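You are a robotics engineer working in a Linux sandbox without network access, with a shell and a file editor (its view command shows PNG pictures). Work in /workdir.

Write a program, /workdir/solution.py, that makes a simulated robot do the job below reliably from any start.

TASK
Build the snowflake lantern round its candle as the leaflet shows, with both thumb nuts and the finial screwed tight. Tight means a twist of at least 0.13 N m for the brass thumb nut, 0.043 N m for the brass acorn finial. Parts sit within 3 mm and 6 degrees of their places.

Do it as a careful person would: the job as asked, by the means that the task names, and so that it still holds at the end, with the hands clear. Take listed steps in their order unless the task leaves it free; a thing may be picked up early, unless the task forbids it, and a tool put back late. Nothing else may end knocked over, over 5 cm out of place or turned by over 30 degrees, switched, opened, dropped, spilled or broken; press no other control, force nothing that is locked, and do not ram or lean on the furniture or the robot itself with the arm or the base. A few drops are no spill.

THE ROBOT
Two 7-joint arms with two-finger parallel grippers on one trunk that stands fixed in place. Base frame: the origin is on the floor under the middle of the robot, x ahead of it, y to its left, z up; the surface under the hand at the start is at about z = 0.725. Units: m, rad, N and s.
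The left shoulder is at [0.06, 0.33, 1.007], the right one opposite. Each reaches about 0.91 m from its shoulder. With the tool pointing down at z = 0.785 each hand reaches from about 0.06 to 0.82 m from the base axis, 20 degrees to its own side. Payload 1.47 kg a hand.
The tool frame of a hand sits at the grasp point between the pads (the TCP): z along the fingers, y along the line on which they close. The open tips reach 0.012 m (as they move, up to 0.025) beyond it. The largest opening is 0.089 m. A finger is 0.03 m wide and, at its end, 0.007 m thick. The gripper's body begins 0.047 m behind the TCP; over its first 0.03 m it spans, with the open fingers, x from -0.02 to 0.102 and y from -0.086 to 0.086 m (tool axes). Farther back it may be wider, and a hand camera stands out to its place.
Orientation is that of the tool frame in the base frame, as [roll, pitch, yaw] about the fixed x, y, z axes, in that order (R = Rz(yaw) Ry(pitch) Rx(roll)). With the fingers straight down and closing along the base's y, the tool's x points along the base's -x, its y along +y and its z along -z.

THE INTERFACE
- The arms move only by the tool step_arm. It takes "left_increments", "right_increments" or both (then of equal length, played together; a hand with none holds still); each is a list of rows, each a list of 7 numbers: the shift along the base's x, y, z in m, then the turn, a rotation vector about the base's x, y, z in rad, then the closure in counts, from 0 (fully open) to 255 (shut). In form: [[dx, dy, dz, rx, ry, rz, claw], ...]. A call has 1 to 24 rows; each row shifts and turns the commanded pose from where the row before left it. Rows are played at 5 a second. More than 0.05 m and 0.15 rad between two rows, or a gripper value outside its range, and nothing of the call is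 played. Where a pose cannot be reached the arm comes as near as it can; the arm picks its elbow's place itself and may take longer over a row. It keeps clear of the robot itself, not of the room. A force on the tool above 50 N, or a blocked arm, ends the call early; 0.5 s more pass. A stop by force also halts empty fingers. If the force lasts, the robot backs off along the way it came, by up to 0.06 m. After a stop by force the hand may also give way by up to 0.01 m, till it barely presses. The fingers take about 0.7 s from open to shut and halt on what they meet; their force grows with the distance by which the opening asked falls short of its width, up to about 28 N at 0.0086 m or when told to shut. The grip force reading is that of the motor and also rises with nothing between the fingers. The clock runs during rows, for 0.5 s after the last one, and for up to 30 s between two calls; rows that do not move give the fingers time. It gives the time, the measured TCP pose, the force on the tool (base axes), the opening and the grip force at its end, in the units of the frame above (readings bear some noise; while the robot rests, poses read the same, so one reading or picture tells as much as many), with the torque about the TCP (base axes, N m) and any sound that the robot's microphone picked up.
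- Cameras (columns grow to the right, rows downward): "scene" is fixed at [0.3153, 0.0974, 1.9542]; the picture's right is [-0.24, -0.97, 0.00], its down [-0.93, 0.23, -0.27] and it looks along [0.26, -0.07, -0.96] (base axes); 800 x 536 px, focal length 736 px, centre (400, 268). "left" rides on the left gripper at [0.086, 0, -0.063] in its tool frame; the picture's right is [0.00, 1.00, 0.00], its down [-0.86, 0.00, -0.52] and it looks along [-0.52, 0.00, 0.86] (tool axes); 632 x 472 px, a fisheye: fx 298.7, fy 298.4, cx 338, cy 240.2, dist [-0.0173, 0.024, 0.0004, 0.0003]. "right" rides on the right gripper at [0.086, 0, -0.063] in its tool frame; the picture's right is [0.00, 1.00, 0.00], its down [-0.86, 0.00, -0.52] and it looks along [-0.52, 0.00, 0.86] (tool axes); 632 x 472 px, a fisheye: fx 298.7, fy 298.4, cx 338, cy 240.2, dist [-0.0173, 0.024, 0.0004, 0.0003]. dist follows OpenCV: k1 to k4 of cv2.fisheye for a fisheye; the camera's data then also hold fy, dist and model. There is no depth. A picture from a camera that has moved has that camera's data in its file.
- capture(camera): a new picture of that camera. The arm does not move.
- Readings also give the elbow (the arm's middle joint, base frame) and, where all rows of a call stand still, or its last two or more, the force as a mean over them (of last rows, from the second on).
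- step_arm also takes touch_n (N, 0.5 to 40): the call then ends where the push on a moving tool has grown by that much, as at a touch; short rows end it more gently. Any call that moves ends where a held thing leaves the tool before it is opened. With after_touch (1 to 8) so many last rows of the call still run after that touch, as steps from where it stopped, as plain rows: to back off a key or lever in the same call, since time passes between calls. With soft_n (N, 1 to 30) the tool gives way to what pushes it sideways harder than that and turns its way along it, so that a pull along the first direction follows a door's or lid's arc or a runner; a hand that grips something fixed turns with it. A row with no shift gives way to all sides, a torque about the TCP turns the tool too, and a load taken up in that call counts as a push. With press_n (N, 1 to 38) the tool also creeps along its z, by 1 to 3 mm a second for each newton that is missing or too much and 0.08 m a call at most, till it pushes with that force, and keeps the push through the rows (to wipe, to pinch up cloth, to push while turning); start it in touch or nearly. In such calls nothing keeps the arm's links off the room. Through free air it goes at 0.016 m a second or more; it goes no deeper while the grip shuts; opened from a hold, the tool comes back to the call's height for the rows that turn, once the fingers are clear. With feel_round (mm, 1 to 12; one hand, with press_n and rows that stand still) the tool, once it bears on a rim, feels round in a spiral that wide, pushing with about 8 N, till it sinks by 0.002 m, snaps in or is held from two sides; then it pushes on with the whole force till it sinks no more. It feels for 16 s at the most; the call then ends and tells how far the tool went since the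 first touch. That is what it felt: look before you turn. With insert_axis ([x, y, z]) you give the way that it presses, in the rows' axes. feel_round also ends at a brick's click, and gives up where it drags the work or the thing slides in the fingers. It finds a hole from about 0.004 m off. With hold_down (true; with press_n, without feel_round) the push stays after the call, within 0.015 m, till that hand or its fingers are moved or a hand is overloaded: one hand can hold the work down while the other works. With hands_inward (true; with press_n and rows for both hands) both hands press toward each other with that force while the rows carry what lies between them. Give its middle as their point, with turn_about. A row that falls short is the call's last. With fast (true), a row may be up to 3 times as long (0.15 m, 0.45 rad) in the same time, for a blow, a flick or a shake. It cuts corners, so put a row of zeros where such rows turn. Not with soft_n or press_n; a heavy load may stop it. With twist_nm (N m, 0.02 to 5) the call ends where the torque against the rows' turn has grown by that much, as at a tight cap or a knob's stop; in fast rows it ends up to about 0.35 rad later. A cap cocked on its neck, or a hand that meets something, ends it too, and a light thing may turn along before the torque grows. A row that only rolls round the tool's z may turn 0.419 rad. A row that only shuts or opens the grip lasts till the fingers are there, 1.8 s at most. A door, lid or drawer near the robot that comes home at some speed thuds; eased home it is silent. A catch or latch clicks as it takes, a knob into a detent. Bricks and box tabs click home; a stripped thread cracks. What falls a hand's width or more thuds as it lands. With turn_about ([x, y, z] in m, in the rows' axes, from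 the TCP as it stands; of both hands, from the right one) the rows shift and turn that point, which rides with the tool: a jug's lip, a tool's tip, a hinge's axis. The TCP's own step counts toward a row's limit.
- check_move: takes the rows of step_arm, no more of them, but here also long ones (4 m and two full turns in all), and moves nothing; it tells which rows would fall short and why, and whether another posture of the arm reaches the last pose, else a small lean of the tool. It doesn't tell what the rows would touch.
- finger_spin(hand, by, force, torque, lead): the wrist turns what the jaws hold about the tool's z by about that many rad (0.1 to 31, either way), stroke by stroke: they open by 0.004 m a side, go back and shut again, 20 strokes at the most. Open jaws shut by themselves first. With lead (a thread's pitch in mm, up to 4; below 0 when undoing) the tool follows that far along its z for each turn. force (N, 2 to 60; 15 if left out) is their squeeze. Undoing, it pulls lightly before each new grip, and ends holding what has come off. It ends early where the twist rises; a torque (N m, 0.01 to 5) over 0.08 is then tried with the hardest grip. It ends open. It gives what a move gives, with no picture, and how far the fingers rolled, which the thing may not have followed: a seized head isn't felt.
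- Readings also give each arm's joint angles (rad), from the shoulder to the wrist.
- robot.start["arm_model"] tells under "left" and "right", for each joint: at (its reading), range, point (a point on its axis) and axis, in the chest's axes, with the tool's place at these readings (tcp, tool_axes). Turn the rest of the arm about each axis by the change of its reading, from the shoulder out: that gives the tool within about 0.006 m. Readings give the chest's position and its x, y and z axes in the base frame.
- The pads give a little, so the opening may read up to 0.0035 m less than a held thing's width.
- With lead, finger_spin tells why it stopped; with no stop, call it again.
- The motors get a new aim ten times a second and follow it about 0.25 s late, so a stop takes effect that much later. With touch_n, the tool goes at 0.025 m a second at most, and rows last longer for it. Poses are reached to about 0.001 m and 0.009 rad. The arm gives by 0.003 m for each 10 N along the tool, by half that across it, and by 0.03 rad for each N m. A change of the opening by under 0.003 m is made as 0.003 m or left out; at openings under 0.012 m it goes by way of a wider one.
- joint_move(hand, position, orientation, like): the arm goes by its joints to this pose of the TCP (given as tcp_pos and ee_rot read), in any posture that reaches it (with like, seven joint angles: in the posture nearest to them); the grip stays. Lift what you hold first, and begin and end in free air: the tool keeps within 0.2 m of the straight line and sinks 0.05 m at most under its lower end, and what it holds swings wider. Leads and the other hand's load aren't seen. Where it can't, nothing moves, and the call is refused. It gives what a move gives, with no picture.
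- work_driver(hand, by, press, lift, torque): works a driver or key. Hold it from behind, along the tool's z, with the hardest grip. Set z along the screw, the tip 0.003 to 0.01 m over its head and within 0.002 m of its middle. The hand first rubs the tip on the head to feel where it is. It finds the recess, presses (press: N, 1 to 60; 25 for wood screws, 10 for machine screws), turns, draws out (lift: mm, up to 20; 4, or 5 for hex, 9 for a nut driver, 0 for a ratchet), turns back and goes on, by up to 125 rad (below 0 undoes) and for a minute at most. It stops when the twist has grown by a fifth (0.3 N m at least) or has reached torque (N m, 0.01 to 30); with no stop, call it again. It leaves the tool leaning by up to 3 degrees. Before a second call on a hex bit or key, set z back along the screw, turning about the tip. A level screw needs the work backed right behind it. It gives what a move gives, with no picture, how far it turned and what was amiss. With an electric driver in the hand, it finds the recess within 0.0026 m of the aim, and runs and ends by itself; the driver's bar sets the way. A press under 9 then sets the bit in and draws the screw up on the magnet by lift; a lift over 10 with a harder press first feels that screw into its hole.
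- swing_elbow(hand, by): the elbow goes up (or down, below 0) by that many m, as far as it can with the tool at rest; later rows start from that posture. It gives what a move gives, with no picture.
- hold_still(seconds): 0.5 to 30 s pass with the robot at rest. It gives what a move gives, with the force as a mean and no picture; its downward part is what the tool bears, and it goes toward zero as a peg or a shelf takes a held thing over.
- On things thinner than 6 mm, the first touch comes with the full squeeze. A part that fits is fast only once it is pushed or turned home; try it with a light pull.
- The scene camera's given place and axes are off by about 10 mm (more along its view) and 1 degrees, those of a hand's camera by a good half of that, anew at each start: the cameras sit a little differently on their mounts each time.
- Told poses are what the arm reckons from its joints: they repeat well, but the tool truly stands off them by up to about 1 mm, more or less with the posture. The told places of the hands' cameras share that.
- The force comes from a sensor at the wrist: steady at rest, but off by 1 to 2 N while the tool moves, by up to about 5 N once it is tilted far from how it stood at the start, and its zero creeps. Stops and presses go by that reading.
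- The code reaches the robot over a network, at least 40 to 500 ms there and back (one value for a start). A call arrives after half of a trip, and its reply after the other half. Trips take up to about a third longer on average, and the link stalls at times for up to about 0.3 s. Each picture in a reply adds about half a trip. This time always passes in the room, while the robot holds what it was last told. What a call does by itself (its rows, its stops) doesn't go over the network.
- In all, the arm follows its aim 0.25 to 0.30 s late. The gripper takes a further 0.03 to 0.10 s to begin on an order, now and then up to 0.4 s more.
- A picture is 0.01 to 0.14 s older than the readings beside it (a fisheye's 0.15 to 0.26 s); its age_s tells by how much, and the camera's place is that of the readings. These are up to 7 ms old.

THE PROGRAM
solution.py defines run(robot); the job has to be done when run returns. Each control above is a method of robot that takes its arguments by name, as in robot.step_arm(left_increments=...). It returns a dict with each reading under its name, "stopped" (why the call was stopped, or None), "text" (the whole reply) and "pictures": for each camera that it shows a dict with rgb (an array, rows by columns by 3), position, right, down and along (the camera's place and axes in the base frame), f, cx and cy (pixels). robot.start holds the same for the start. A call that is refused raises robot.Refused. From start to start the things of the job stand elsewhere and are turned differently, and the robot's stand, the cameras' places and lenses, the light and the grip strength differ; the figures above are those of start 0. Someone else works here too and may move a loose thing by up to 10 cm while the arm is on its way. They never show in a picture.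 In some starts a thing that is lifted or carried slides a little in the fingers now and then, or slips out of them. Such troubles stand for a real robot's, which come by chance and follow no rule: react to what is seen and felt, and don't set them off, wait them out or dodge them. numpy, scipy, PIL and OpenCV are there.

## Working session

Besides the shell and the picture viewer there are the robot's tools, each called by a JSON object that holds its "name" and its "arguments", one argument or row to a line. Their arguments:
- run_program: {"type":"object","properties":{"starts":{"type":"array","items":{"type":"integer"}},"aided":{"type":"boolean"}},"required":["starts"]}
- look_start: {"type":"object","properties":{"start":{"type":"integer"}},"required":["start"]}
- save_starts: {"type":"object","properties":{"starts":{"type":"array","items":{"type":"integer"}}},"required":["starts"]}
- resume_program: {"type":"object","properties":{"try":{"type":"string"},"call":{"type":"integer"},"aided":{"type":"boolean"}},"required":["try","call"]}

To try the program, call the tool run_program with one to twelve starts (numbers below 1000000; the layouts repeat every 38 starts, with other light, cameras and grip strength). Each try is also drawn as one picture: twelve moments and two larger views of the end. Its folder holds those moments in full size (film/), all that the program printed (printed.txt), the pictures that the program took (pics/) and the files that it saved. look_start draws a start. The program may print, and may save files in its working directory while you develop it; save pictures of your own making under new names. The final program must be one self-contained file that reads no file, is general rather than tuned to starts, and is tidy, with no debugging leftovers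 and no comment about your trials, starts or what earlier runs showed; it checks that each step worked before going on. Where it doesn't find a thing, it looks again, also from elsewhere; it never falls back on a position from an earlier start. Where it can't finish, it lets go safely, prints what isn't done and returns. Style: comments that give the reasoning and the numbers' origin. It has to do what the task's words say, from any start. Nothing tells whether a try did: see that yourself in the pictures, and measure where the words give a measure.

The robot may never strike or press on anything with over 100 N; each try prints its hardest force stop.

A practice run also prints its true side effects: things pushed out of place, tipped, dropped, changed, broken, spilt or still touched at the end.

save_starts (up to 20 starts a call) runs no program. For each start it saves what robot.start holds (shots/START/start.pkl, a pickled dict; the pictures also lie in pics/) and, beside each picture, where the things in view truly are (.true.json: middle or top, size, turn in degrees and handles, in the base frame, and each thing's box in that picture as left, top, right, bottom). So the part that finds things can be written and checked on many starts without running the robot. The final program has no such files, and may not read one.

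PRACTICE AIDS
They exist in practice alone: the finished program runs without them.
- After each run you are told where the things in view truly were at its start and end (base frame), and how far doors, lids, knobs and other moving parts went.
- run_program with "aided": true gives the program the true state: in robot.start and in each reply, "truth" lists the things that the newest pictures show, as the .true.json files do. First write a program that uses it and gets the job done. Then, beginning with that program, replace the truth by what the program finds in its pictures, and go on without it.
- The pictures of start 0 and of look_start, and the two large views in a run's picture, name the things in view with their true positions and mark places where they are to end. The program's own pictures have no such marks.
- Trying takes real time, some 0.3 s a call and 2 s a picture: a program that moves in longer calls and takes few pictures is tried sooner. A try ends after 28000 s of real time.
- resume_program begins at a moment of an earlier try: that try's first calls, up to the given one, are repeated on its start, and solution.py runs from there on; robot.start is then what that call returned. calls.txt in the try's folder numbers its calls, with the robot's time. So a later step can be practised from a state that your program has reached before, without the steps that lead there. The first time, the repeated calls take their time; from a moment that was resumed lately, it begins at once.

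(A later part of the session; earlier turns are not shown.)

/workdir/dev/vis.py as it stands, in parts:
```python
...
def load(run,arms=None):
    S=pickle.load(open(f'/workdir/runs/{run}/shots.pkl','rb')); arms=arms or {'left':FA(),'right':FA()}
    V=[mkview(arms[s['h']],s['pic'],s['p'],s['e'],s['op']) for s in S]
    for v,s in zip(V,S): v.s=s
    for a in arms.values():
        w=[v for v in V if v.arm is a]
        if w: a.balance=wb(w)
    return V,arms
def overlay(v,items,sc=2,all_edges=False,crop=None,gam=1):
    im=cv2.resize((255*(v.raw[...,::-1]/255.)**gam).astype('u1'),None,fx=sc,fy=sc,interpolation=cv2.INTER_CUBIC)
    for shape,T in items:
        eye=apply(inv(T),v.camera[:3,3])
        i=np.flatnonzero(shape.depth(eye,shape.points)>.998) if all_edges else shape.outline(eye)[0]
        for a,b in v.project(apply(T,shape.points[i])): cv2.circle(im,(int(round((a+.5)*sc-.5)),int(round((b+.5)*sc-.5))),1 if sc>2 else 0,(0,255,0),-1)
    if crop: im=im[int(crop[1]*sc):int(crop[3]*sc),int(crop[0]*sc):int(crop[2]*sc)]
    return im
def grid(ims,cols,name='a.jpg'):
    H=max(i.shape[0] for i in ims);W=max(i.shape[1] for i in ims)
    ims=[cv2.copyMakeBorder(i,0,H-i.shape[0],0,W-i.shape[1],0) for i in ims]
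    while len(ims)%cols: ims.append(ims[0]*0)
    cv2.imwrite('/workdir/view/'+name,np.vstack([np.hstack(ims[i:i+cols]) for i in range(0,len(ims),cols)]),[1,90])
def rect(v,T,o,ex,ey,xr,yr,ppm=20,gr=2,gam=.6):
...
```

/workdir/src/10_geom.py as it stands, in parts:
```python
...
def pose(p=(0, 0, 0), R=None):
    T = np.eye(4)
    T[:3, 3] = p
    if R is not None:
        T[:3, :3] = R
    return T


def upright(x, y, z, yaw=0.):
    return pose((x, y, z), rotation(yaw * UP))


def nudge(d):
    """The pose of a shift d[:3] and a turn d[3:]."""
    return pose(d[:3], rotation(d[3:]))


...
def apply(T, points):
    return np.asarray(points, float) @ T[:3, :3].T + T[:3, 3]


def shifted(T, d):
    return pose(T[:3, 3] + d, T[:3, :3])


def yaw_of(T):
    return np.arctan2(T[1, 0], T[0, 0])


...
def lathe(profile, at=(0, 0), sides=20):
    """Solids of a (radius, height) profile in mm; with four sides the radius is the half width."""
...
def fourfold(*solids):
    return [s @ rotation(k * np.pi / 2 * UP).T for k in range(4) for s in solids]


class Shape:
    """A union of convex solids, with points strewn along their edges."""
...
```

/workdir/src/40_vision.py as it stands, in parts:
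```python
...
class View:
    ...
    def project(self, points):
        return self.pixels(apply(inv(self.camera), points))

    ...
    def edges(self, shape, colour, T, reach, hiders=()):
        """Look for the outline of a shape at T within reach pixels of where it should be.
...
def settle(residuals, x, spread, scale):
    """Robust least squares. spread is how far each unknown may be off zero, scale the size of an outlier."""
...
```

View /workdir/view/a.jpg

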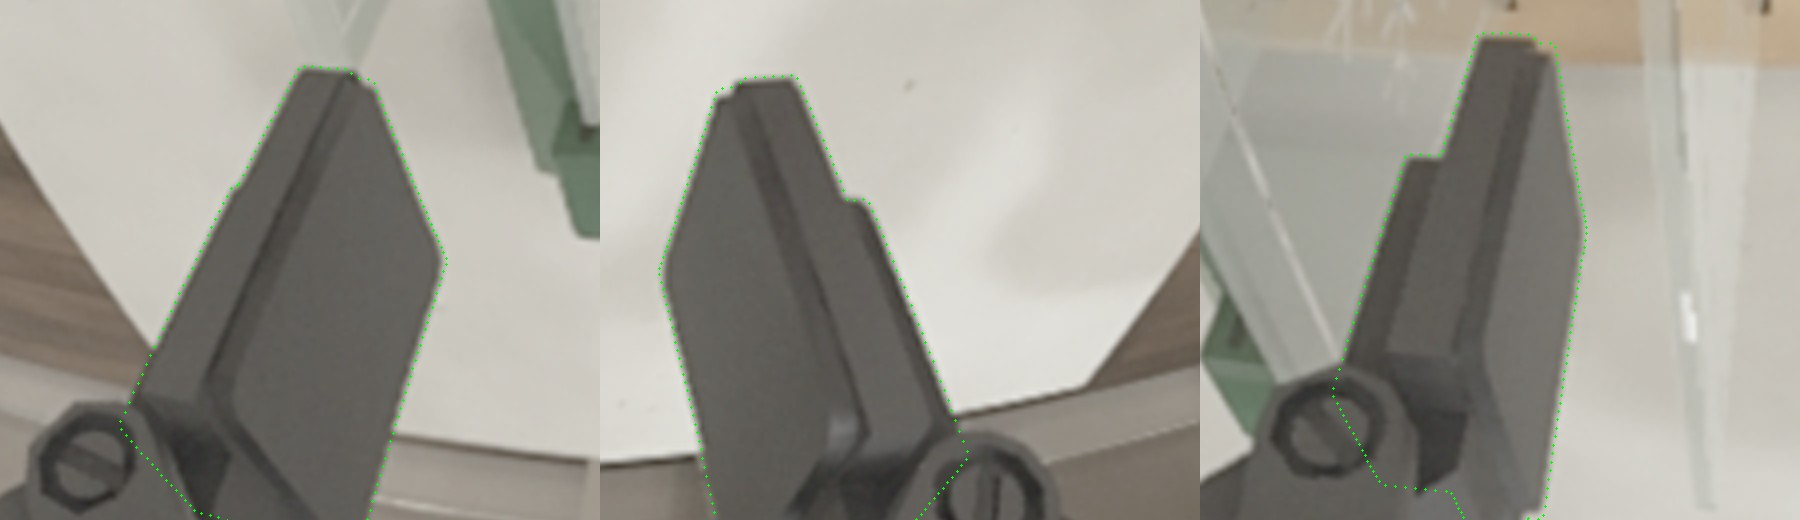

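```bash
cd /workdir; cat >> dev/vis.py <<'E'
from scipy.spatial import cKDTree
def geofit(f,G,sig,colour,views,T,spread,reaches=(14,8,5,3,2,2),spacing=.002,per_view=0.3):
    keys=list(G); G=dict(G); G0=dict(G); nk=len(keys); sig=np.array(sig,float); x=np.zeros(6); PV=[np.zeros(3) for v in views]
    for it,reach in enumerate(reaches):
        sh=Shape(f(G),spacing); dP=np.array([(Shape(f({**G,k:G[k]+.01}),counts=sh.counts).points-sh.points)/.01 for k in keys]); tree=cKDTree(sh.points)
        ms=[v.edges(sh,colour,shifted(T@nudge(x),pv),reach) for v,pv in zip(views,PV)]; ii=[tree.query(m[0])[1] for m in ms]
        g1=np.array([G[k]-G0[k] for k in keys])
        def res(z): return np.concatenate([((v.project(apply(shifted(T@nudge(z[nk:nk+6]),z[nk+6+3*j:][:3]),m[0]+np.tensordot(z[:nk]*1e3-g1,dP[:,i],1)))-m[1])*m[2]).sum(1) for j,(v,m,i) in enumerate(zip(views,ms,ii))])
        z=settle(res,np.r_[g1*MM,x,np.concatenate(PV)],np.r_[sig*MM*(it>0),spread,np.full(3*len(views),per_view*MM)],max(.5,reach/2.5))
        G={k:G0[k]+z[j]*1e3 for j,k in enumerate(keys)}; x=z[nk:nk+6]; PV=list(z[nk+6:].reshape(-1,3))
    r=res(z); T=T@nudge(x); print(colour,{k:round(float(v),2) for k,v in G.items()},(T[:3,3]*1e3).round(1),round(np.degrees(yaw_of(T)),1),'med',np.median(abs(r)).round(2),len(r),sum(m[3] for m in ms),(np.array(PV)*1e3).round(1).tolist())
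    return G,T,Shape(f(G),.001)
E
cat > dev/t5.py <<'E'
exec(open('dev/vis.py').read())
V,arms=load('007_start27'); G,M=pickle.load(open('dev/ba2.pkl','rb'))
for h in arms: arms[h].mount=M[h]
sp=[.01,.01,.003,0,0,.1]; ims=[]
g,T,sh=geofit(lambda g:fourfold(box(-g['o'],g['o'],g['w'],g['o'],0,g['h'])),dict(o=71,w=38,h=12),[.01,3,2],'red',V[6:10],upright(.707,-.404,.725,np.radians(75)),sp)
ims+=[rect(V[7],T,(0,0,12),X,Y,(-68,-44),(44,68),18),rect(V[7],T,(0,0,12),X,Y,(44,68),(44,68),18),rect(V[7],T,(0,0,12),X,Y,(-68,-44),(-68,-44),18),rect(V[7],T,(0,0,12),X,Y,(44,68),(-68,-44),18)]
g,T,sh=geofit(lambda g:lathe([(g['r'],0),(g['r'],g['h'])],sides=32),dict(r=25,h=88),[2,5],'cream',V[10:13],upright(.648,-.204,.725),[.01,.01,.001,0,0,0])
ims+=[overlay(V[11],[(sh,T)],2,True,(220,140,436,356))]
g,T,sh=geofit(lambda g:lathe([(g['r'],0),(g['r'],g['h'])]),dict(r=10.5,h=14),[2,2],'brass',V[13:16],upright(.383,-.138,.725),[.01,.01,.003,0,0,0],spacing=.001)
ims+=[rect(V[13],T,(0,0,g['h']),X,Y,(-12,12),(-12,12),18)]
def roof(g): return lathe([(g['p'],0),(g['p'],g['hp']),(g['e'],g['hp']),(g['e'],g['he']),(g['c'],g['hc']),(g['c'],g['ht']),(g['t'],g['hu'])],sides=4)
g,T,sh=geofit(roof,dict(p=37,hp=8,e=46,he=11,c=17,hc=36,ht=56,t=14,hu=60),[2,2,.01,2,2,4,4,2,4],'green',V[16:20],upright(.69,.341,.725,-.02),sp)
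ims+=[overlay(V[17],[(sh,T)],2,True,(220,140,436,356)),overlay(V[19],[(sh,T)],1.8,True,(200,140,440,380),.6)]
side=T@upright(0,0,0,np.pi/4)
def fin(g): return lathe([(g['r0'],0),(g['r0'],g['h0']),(g['r1'],g['h0']),(g['r2'],g['h2']),(g['r3'],g['h3']),(.5,g['h4'])])
for yaw in (15,):
    T0=upright(.424,.154,.737,np.radians(yaw))@nudge([0,0,0,0,np.radians(85),0])@pose((0,0,-.019))
    g,T,sh=geofit(fin,dict(r0=10,h0=13,r1=7,r2=11.5,h2=20,r3=10,h3=27,h4=38),[2,2,2,2,3,2,3,2],'brass',V[21:24],T0,[.005,.005,.005,.3,.1,0],spacing=.001); print(T.round(4))
ims+=[overlay(V[22],[(sh,T)],4,False,(250,250,358,358)),rect(V[23],T,(0,0,0),Z,X,(-3,41),(-14,14),10)]
def holder(g): return [box(-g['a'],g['a'],-g['b'],g['b'],0,g['h'])]
g,T,sh=geofit(holder,dict(a=66,b=93,h=28),[5,5,2],'wood',V[24:29]+[V[31]],upright(.644,.182,.725,np.radians(-90)),[.01,.01,.001,0,0,.1])
ims+=[rect(V[31],T,(0,0,g['h']),X,Y,(40,64),(-80,-56),18),rect(V[31],T,(0,0,g['h']),X,Y,(-64,-40),(-80,-56),18)]
grid(ims,4)
E
time python3 dev/t5.py; grep -h -A12 holder shots/1/pics/000_scene.true.json | tr -d ' \n' | head -c 300
```

```text
red {'o': 71.0, 'w': 40.15, 'h': 11.64} [ 707.4 -404.8  723.1] 75.3 med 0.14 2230 2234 [[-0.2, 0.3, -0.4], [-0.4, -0.0, -0.2], [-0.4, 0.2, 0.0], [1.0, -0.4, 0.5]]
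cream {'r': 25.07, 'h': 89.39} [ 648.2 -204.6  726.8] 0.0 med 0.21 454 462 [[0.1, -0.1, 0.1], [0.0, -0.1, 0.0], [-0.1, 0.2, -0.0]]
brass {'r': 10.3, 'h': 14.06} [ 383.3 -137.6  723.5] 0.0 med 0.16 257 258 [[-0.1, -0.1, -0.0], [0.1, -0.2, -0.1], [0.0, 0.4, 0.1]]
green {'p': 38.82, 'hp': 8.18, 'e': 46.0, 'he': 11.33, 'c': 17.82, 'hc': 37.8, 'ht': 57.7, 't': 14.84, 'hu': 60.51} [690.1 341.4 724.4] -0.6 med 0.15 1136 1171 [[0.1, -0.2, 0.1], [-0.2, -0.0, 0.2], [-0.1, 0.3, -0.1], [0.1, -0.0, -0.2]]
brass {'r0': 9.82, 'h0': 12.88, 'r1': 7.45, 'r2': 11.54, 'h2': 19.1, 'r3': 10.98, 'h3': 26.53, 'h4': 38.46} [406.3 149.4 733.4] 15.0 med 0.24 470 473 [[-0.4, 0.0, -0.1], [-0.1, -0.0, 0.1], [0.5, -0.0, -0.0]]
[[ 7.800e-02 -2.604e-01  9.624e-01  4.063e-01]
 [ 2.090e-02  9.655e-01  2.595e-01  1.494e-01]
 [-9.967e-01 -1.000e-04  8.070e-02  7.334e-01]
 [ 0.000e+00  0.000e+00  0.000e+00  1.000e+00]]
wood {'a': 65.16, 'b': 99.02, 'h': 25.63} [643.7 183.1 726.8] -90.5 med 0.23 1715 2098 [[-0.4, 0.1, 0.2], [-0.2, 0.2, -0.1], [-0.1, 0.3, 0.2], [-0.1, -0.7, 0.0], [0.7, -0.5, 0.2], [0.1, 0.7, -0.3]]
{"time_s":0.0,"things":[{"name":"redlanternframe","centre":[0.569,-0.036,0.81],"size":[0.148,0.148,0.17],"yaw":-88.0,"tilt":0,"foot_top_z":[0.725,0.895],"box":[334,169,420,268]},{"name":"creamchurchcandle","centre":[0.674,-0.177,0.772],"size":[0.05,0.05,0.095],"yaw":-38.0,"tilt":0,"foot_top_z":[0.72
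real	0m3.884s
user	0m4.076s
sys	0m0.345s
```

View /workdir/view/a.jpg

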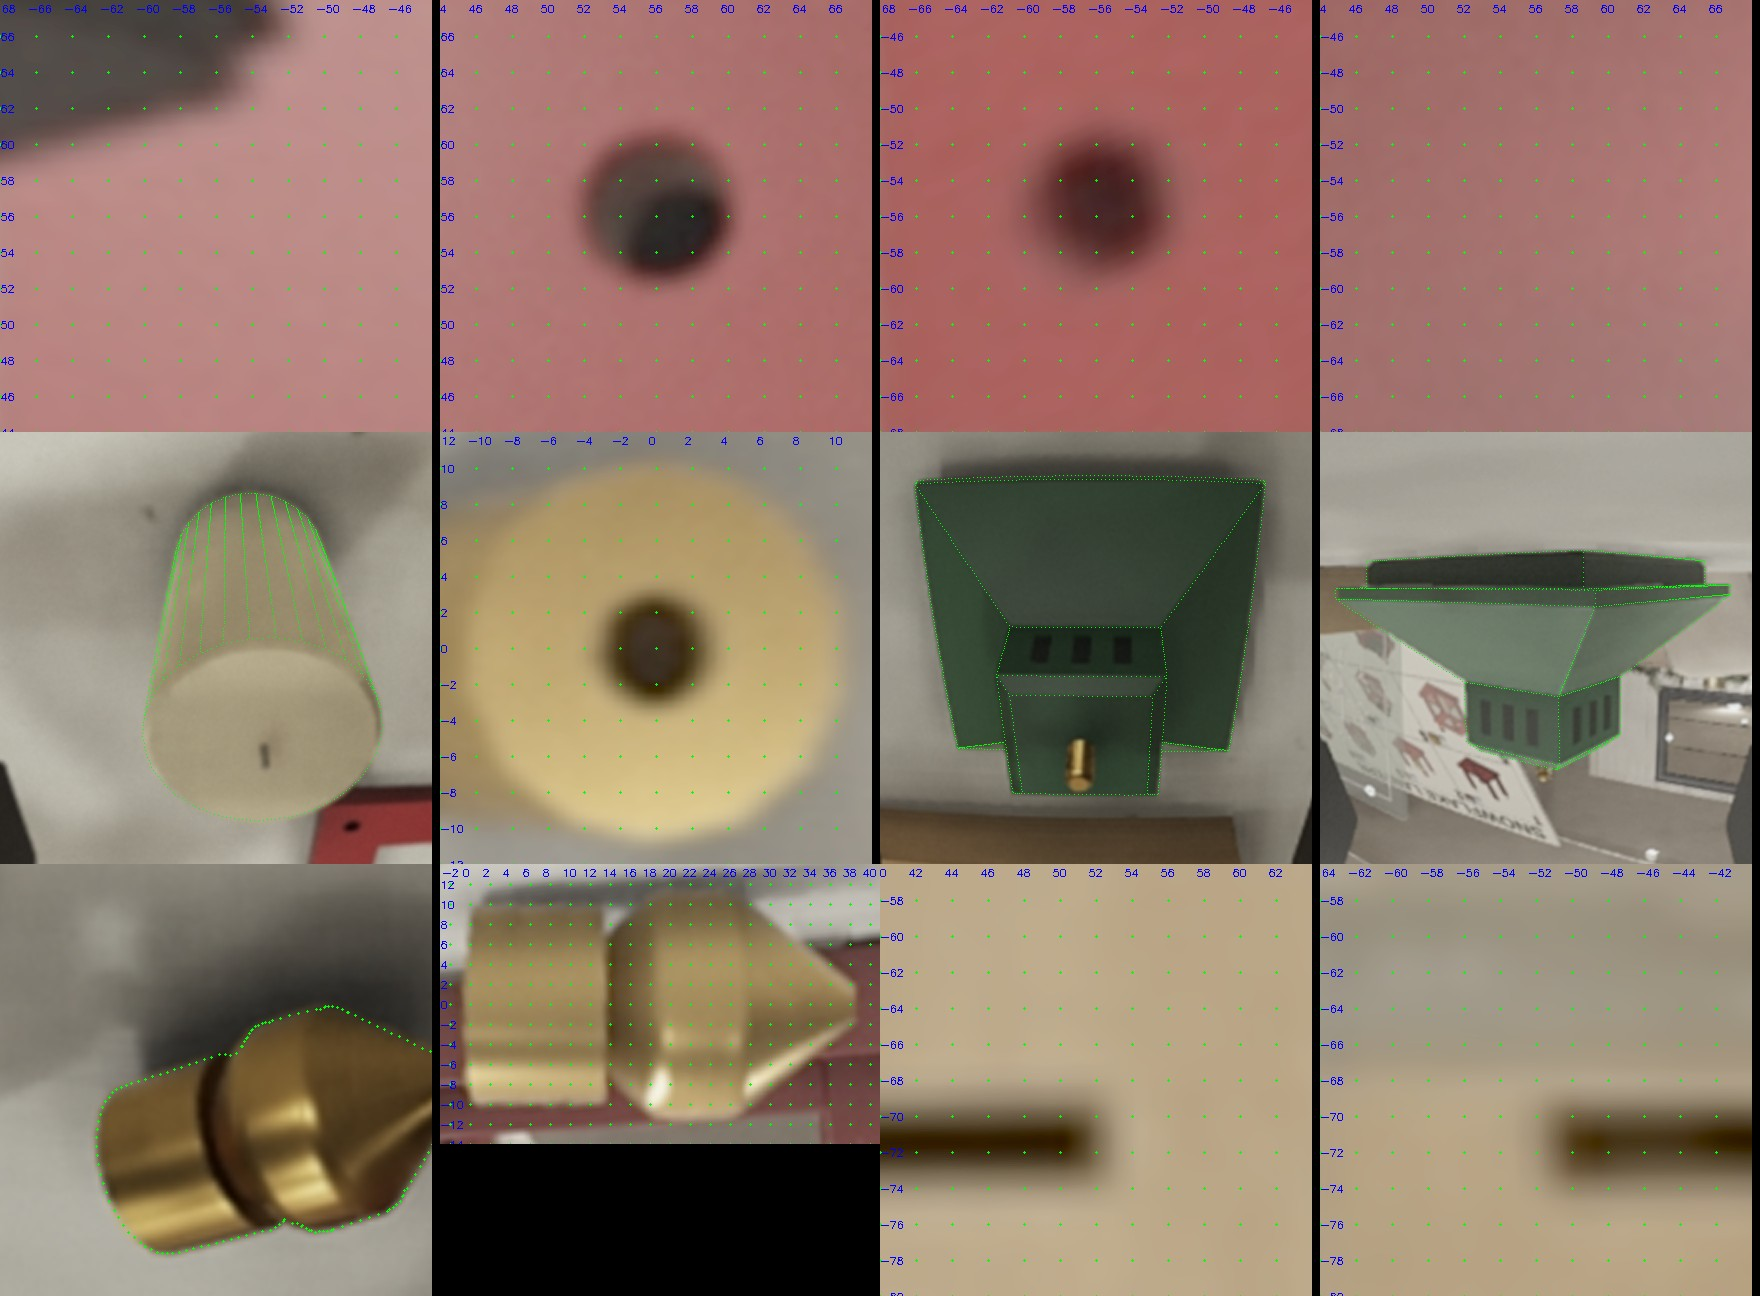

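```bash
cd /workdir; ls; ls src dev runs; cat src/10_geom.py src/20_parts.py
```

```text
dev
pics
runs
shots
solution.py
src
start0
view
dev:
ba1.pkl
ba1.py
ba2.pkl
ba2.py
base.py
mont.py
mv.py
sh.py
t1.py
t2.py
t3.py
t4.py
t5.py
top.py
tr.py
vis.py
vis0.py

runs:
002_start1
004_start0
005_start27
006_start27
007_start27

src:
10_geom.py
20_parts.py
30_kin.py
40_vision.py
import cv2
import numpy as np
from scipy import ndimage
from scipy.spatial.transform import Rotation

MM = 1e-3
UP = np.array([0., 0., 1.])


# ---------------------------------------------------------------- poses (4 x 4 matrices)

def unit(v):
    return v / np.maximum(np.linalg.norm(v, axis=-1, keepdims=True), 1e-12)


def wrap(angle, period=2 * np.pi):
    return (angle + period / 2) % period - period / 2


def rotation(vector):
    return Rotation.from_rotvec(np.asarray(vector, float)).as_matrix()


def rotvec(R):
    return Rotation.from_matrix(R[:3, :3]).as_rotvec()


def pose(p=(0, 0, 0), R=None):
    T = np.eye(4)
    T[:3, 3] = p
    if R is not None:
        T[:3, :3] = R
    return T


def upright(x, y, z, yaw=0.):
    return pose((x, y, z), rotation(yaw * UP))


def nudge(d):
    """The pose of a shift d[:3] and a turn d[3:]."""
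    return pose(d[:3], rotation(d[3:]))


def inv(T):
    return pose(-T[:3, :3].T @ T[:3, 3], T[:3, :3].T)


def apply(T, points):
    return np.asarray(points, float) @ T[:3, :3].T + T[:3, 3]


def shifted(T, d):
    return pose(T[:3, 3] + d, T[:3, :3])


def yaw_of(T):
    return np.arctan2(T[1, 0], T[0, 0])


def tilt_of(T):
    return np.arccos(np.clip(abs(T[2, 2]), 0, 1))


def heading(angle):
    return np.array([np.cos(angle), np.sin(angle), 0.])


# ---------------------------------------------------------------- shapes

def box(x0, x1, y0, y1, z0, z1):
    """A convex solid is a pair of like polygons, bottom and top. Sizes are given in mm."""
    ring = [(x0, y0), (x1, y0), (x1, y1), (x0, y1)]
    return np.array([[(x, y, z) for x, y in ring] for z in (z0, z1)], float) * MM


def lathe(profile, at=(0, 0), sides=20):
    """Solids of a (radius, height) profile in mm; with four sides the radius is the half width."""
    a = (np.arange(sides) + .5) * 2 * np.pi / sides
    grow = 2 ** .5 if sides == 4 else 2 / (1 + np.cos(np.pi / sides))
    rings = [np.c_[at[0] + r * grow * np.cos(a), at[1] + r * grow * np.sin(a), np.full(sides, z)] * MM
             for r, z in profile]
    return [np.array(pair) for pair in zip(rings, rings[1:]) if pair[1][0, 2] > pair[0][0, 2]]


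def fourfold(*solids):
    return [s @ rotation(k * np.pi / 2 * UP).T for k in range(4) for s in solids]


class Shape:
    """A union of convex solids, with points strewn along their edges."""

    def __init__(self, solids, spacing=3 * MM, counts=None):
        self.solids, self.planes, edges = solids, [], []
        for low, top in solids:
            k, middle = len(low), (low.mean(0) + top.mean(0)) / 2
            faces = [(low[i], np.cross(top[(i + 1) % k] - low[i], top[i] - low[(i + 1) % k])) for i in range(k)]
            faces += [(ring[0], np.cross(ring[1] - ring[0], ring[2] - ring[1])) for ring in (low, top)]
            normals = [unit(n) * np.sign(n @ (p - middle)) for p, n in faces]
            self.planes.append(np.array([[*n, n @ p] for n, (p, _) in zip(normals, faces)]))
            for i in range(k):
                j = (i + 1) % k
                edges += [(low[i], low[j], normals[i], normals[k]), (top[i], top[j], normals[i], normals[k + 1]),
                          (low[j], top[j], normals[i], normals[j])]
        a, b, n1, n2 = map(np.array, zip(*edges))
        if counts is None:
            counts = np.maximum(1, np.round(np.linalg.norm(b - a, axis=1) / spacing)).astype(int)
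        self.counts = counts
        e = np.repeat(np.arange(len(a)), counts)
        t = np.concatenate([(np.arange(n) + .5) / n for n in counts])
        self.points = a[e] + t[:, None] * (b - a)[e]
        self.along, self.n1, self.n2 = unit(b - a)[e], n1[e], n2[e]

    def depth(self, eye, points):
        """Where the rays from eye through the points first meet the shape (1 = at the point, inf = never)."""
        rays, first = points - eye, np.full(len(points), np.inf)
        for planes in self.planes:
            speed = rays @ planes[:, :3].T
            t = (planes[:, 3] - planes[:, :3] @ eye) / np.where(abs(speed) < 1e-12, 1e-12, speed)
            enter, leave = np.where(speed < 0, t, -np.inf).max(1), np.where(speed >= 0, t, np.inf).min(1)
            first = np.where((enter < leave) & (leave > 0), np.minimum(first, enter), first)
        return first

    def outline(self, eye):
        """The points that stand against the background as seen from eye, and the way out at each."""
        rays = self.points - eye
        i = np.flatnonzero((rays * self.n1).sum(1) * (rays * self.n2).sum(1) < 0)
        out = unit(np.cross(self.along[i], rays[i]))
        out *= np.sign((out * (self.n1[i] + self.n2[i])).sum(1))[:, None]
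        pixel = np.linalg.norm(rays[i], axis=1, keepdims=True) / 300
        free = np.ones(len(i), bool)
        for gap in (.5, 3.):
            free &= np.isinf(self.depth(eye, self.points[i] + gap * pixel * out))
        return i[free], out[free]


def finger_reach(opening):
    """How far the tips stand beyond the TCP: they swing on 55 mm links (found by touching the table)."""
    return np.sqrt(0.055 ** 2 - (opening / 2 - 0.0085) ** 2) - 0.0293


def both_fingers(opening, *solids):
    """Solids given from the inner edge of a finger's tip, placed on both fingers."""
    return [(s + [0, opening / 2, finger_reach(opening)]) * [1, side, 1] for side in (1, -1) for s in solids]


def hand_cover(opening):
    """What the fingers and their links hide from the camera, with a margin."""
    return Shape(both_fingers(opening, box(-17, 17, -1, 9, -30, 1.5), box(-17, 17, -1, 15, -62, -20),
                              box(-22, 22, 2, 45, -85, -45)), spacing=1.)
```

```bash
cd /workdir; cat src/30_kin.py src/40_vision.py
```

```text
# ---------------------------------------------------------------- kinematics

DOWN = np.diag([-1., 1., -1.])   # fingers down, closing along y, the camera on the near (-x) side
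MAX_SHIFT, MAX_TURN = 0.045, 0.14   # per row, a little under the interface's limits


def tool(p, yaw=0., lean=(0, 0, 0)):
    """Fingers down, the camera looking along yaw; the whole is then leaned by a level rotation vector."""
    return pose(p, rotation(lean) @ rotation(yaw * UP) @ DOWN)


def lean_toward(direction, angle):
    """The lean that swings the finger tips toward a level direction."""
    return np.cross(unit(direction * [1, 1, 0]), UP) * angle


def yaw_and_lean(T):
    lean = lean_toward(T[:3, 2], np.arccos(np.clip(-T[2, 2], -1, 1)))
    return yaw_of(rotation(-lean) @ T[:3, :3] @ DOWN), lean


def between(A, B, laps=0, shift=MAX_SHIFT, turn=MAX_TURN):
    """Poses from A (left out) to B; laps adds whole turns of yaw, to go the long way round."""
    (yaw0, lean0), (yaw1, lean1) = yaw_and_lean(A), yaw_and_lean(B)
    spin, way = wrap(yaw1 - yaw0) + 2 * np.pi * laps, B[:3, 3] - A[:3, 3]
    n = int(max(1, np.ceil(np.linalg.norm(way) / shift),
                np.ceil((abs(spin) + np.linalg.norm(lean1 - lean0)) / turn)))
    return [tool(A[:3, 3] + t * way, yaw0 + t * spin, lean0 + t * (lean1 - lean0)) for t in np.arange(1, n + 1) / n]


class Kinematics:
    def __init__(self, model, chest):
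        self.at, self.range = np.array(model['at']), np.array(model['range'])
        self.points, self.axes = np.array(model['point']) + chest, unit(np.array(model['axis']))
        u, _, vt = np.linalg.svd(np.array(model['tool_axes']).T)
        self.tcp = pose(np.array(model['tcp']) + chest, u @ vt)
        self.shoulder = self.points[0]
        self.skew = np.cross(np.eye(3)[None], self.axes[:, None])

    def forward(self, q):
        """The tool's pose and the joints' points and axes."""
        d = (q - self.at)[:, None, None]
        turns = np.eye(3) + np.sin(d) * self.skew + (1 - np.cos(d)) * self.skew @ self.skew
        R, p, points, axes = np.eye(3), np.zeros(3), np.empty((7, 3)), np.empty((7, 3))
        for i in range(7):
            points[i], axes[i] = R @ self.points[i] + p, R @ self.axes[i]
            R = R @ turns[i]
            p = points[i] - R @ self.points[i]
        return pose(p, R) @ self.tcp, points, axes

    def solve(self, T, q, steps=8, raise_elbow=False):
        """The joints nearest to q that reach T, limits aside; None if there are none."""
        q = np.array(q, float)
        for _ in range(steps):
            now, points, axes = self.forward(q)
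            error = np.r_[T[:3, 3] - now[:3, 3], .3 * rotvec(T[:3, :3] @ now[:3, :3].T)]
            if np.linalg.norm(error) < .3 * MM:
                return q
            J = np.c_[np.cross(axes, now[:3, 3] - points), .3 * axes].T
            if raise_elbow:   # with the third joint at zero the elbow stands straight up
                J[:, 2] = 0
            step = J.T @ np.linalg.solve(J @ J.T + 1e-5 * np.eye(6), error)
            q += step / max(1, abs(step).max() / .4)
        return None

    def slack(self, q):
        """How far the joints are from their ends, in rad; the elbow ends where the arm is straight."""
        return min((q - self.range[:, 0]).min(), (self.range[:, 1] - q).min())

    def stretch(self, q):
        points = self.forward(q)[1]
        return np.linalg.norm(points[5] - points[1])

    def posture(self, T):
        """The elbow-up joints that reach T, or None."""
        side, out = np.sign(self.axes[0, 2]), T[:3, 3] - 0.247 * T[:3, 2] - self.shoulder
        if np.linalg.norm(out) > 0.74:   # upper arm, forearm and wrist offset add up to 0.725 m
            return None
        azimuth = np.arctan2(out[1], out[0])
        seed = [side * azimuth, .5, 0, 1.6, 0, 1.1, -side * (np.pi + yaw_and_lean(T)[0] - azimuth)]
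        q = self.solve(T, seed, 20, raise_elbow=True)
        return None if q is None else np.r_[q[:6], wrap(q[6])]

    def comfortable(self, T):
        """Whether T is reached with 12 mm of arm length and 0.3 rad of every joint to spare."""
        q = self.posture(T)
        return q is not None and self.slack(q) > .3 and self.stretch(q) < 0.637

    def follow(self, q, poses):
        """The joints after a path, or None; like the robot, it takes the least joint motion."""
        for T in poses:
            q = self.solve(T, q)
            if q is None or self.slack(q) < .03:
                return None
        return q


# ---------------------------------------------------------------- vision

# The camera on its nominal mount, in the tool frame: it looks 31.1 degrees toward the fingers.
MOUNT = pose((0.086, 0, -0.063), rotation([0, -0.5429, 0]) @ rotation(np.pi / 2 * UP))

# How strongly a white-balanced colour is of a kind, as a share of its brightness, and the share that
# counts as the full colour. The table gives 0 in all of them, in light and in shade.
COLOURS = {
    'red': (lambda r, g, b: r - 2 * g + b, 0.14),
    'green': (lambda r, g, b: g - np.maximum(r, b - 4), 0.06),
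    'wood': (lambda r, g, b: np.minimum(r, g) - b, 0.09),
    'brass': (lambda r, g, b: np.minimum(r, g) - b, 0.09),
    'cream': (lambda r, g, b: np.minimum(r, g) - b, 0.045),
}


class View:
    """A picture of a hand's camera, with the tool's pose and opening at that moment."""

    def __init__(self, picture, arm):
        self.lens, self.arm = {k: picture[k] for k in ('f', 'fy', 'cx', 'cy', 'dist')}, arm
        self.tool, self.hand = arm.at.copy(), hand_cover(arm.opening)
        self.raw = np.asarray(picture['rgb'], np.uint8)
        self.size = np.array(self.raw.shape[1::-1])
        self.maps = {}

    @property
    def camera(self):
        return self.tool @ self.arm.mount

    @property
    def rgb(self):
        return self.raw * self.arm.balance

    def pixels(self, q):
        """Where points given in the camera's frame fall in the picture (OpenCV's fisheye model)."""
        lens, r = self.lens, np.maximum(np.hypot(q[..., 0], q[..., 1]), 1e-12)
        angle = np.arctan2(r, q[..., 2])
        scale = angle * np.polyval([*lens['dist'][::-1], 1], angle ** 2) / r
        return np.stack([lens['cx'] + lens['f'] * scale * q[..., 0], lens['cy'] + lens['fy'] * scale * q[..., 1]], -1)

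    def project(self, points):
        return self.pixels(apply(inv(self.camera), points))

    def inside(self, uv, margin=4):
        """In the picture, within the lens's circle of 330 px, and above the gripper's body at its foot."""
        centred = np.hypot(uv[..., 0] - self.lens['cx'], uv[..., 1] - self.lens['cy']) < 330 - margin
        return centred & (uv > margin).all(-1) & (uv < self.size - [margin, 50]).all(-1)

    def shows(self, points):
        """Whether points lie in the picture with no finger before them."""
        return self.inside(self.project(points)) & (
            self.hand.depth(self.arm.mount[:3, 3], apply(inv(self.tool), points)) > 1)

    def map(self, kind):
        """The picture as linear light, or as the strength (0 to 1) of a colour."""
        if kind not in self.maps:
            rgb = self.rgb.astype(np.float32)
            if kind == 'light':
                self.maps[kind] = (rgb / 255) ** 2.2
                return self.maps[kind]
            rgb = cv2.GaussianBlur(rgb, (0, 0), .7)
            if kind == 'black':
                value = (110 - rgb.max(2)) / 60
            else:
                share, full = COLOURS[kind]
                value = share(*rgb.transpose(2, 0, 1)) / (rgb.sum(2) + 40) / full
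                if kind == 'cream':   # wood and brass are twice as yellow
                    value = np.minimum(value, 4 - 1.5 * value)
                if kind == 'brass':   # a flat brass face may mirror a lamp and burn out
                    value = np.maximum(value, (cv2.GaussianBlur(self.raw[..., 0], (0, 0), .7) - 240.) / 10)
            self.maps[kind] = np.clip(value, 0, 1).astype(np.float32)
        return self.maps[kind]

    def sample(self, kind, uv):
        grid = uv.reshape(len(uv), -1, 2).astype(np.float32)
        values = cv2.remap(self.map(kind), grid, None, cv2.INTER_LINEAR, borderMode=cv2.BORDER_REPLICATE)
        return values.reshape(uv.shape[:-1] + values.shape[2:])

    def edges(self, shape, colour, T, reach, hiders=()):
        """Look for the outline of a shape at T within reach pixels of where it should be.
        Gives the model's points, the pixels found, the normals there, and how many were looked for."""
        seen = inv(self.camera) @ T
        i, out = shape.outline(inv(seen)[:3, 3])
        points = shape.points[i]
        world = apply(T, points)
        keep = self.inside(self.project(world)) if colour == 'black' else self.shows(world)
        for other, where in hiders:
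            keep &= other.depth(apply(inv(where), self.camera[:3, 3]), apply(inv(where), world)) > 1
        i, out, points = i[keep], out[keep], points[keep]
        if not len(i):
            return points, np.zeros((0, 2)), np.zeros((0, 2)), 0
        uv = self.pixels(apply(seen, points))
        along = unit(self.pixels(apply(seen, points + 1e-4 * shape.along[i])) - uv)
        normal = along[:, ::-1] * [-1, 1]
        normal *= np.sign((normal * (self.pixels(apply(seen, points + 1e-4 * out)) - uv)).sum(1))[:, None]

        def profile(kind, middle, steps):
            return self.sample(kind, middle[:, None, None] + steps[:, None, None] * normal[:, None, None]
                               + np.arange(-1, 2)[:, None] * along[:, None, None]).mean(2)

        # First the step in colour, the nearer the better ...
        steps = np.arange(-reach - 2.5, reach + 2.6, .5)
        strength = profile(colour, uv, steps)
        drop = strength[:, :-10] - strength[:, 10:]
        best = np.argmax(np.minimum(drop, .7) + strength[:, 3:-7] - strength[:, 7:-3]
                         - .2 * abs(steps[5:-5]) / reach, axis=1)
        found = drop[np.arange(len(i)), best] > .35
        uv = uv + steps[5:-5][best, None] * normal
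        # ... then, since blur mixes light linearly, the place where half of each side's light is there.
        steps = np.arange(-2.5, 2.6, .5)
        for _ in range(2):
            light = profile('light', uv, steps)
            contrast = light[:, 0] - light[:, -1]
            share = ((light - light[:, -1:]) * contrast[:, None]).sum(2) / ((contrast ** 2).sum(1)[:, None] + 1e-9)
            share = np.clip(share, 0, 1)
            uv = uv + (.25 * (share[:, 1:] + share[:, :-1]).sum(1) - 2.5)[:, None] * normal
        return points[found], uv[found], normal[found], len(i)


def settle(residuals, x, spread, scale):
    """Robust least squares. spread is how far each unknown may be off zero, scale the size of an outlier."""
    free = np.flatnonzero(spread)
    for _ in range(4):
        r = residuals(x)
        J = np.array([(residuals(x + 1e-5 * np.eye(len(x))[k]) - r) / 1e-5 for k in free]).T
        # Neighbouring edge points err alike, so each counts as 1 px although it scatters by 0.2 px.
        w = 1 / (1 + (r / scale) ** 2) ** 1.5
        x = x.copy()
        x[free] -= np.linalg.solve(J.T @ (w[:, None] * J) + np.diag(spread[free] ** -2.),
                                   J.T @ (w * r) + x[free] / spread[free] ** 2)
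    return x


def fit(shape, colour, views, T, spread, reaches=(10, 6, 3, 2), hiders=()):
    """Fit a shape's pose to its outline. Gives the pose and the share of the outline that was found."""
    x, spread = np.zeros(6), np.array(spread, float)
    for reach in reaches:
        found = [view.edges(shape, colour, T @ nudge(x), reach, hiders) for view in views]
        if sum(len(f[0]) for f in found) < 8:
            return T, 0.
        cameras = [inv(view.camera) @ T for view in views]

        def residuals(x):
            return np.concatenate([((view.pixels(apply(camera @ nudge(x), points)) - uv) * normal).sum(1)
                                   for view, camera, (points, uv, normal, _) in zip(views, cameras, found)])

        x = settle(residuals, x, spread, max(.6, reach / 2.5))
    return T @ nudge(x), (abs(residuals(x)) < 1.2).sum() / sum(f[3] for f in found)
```

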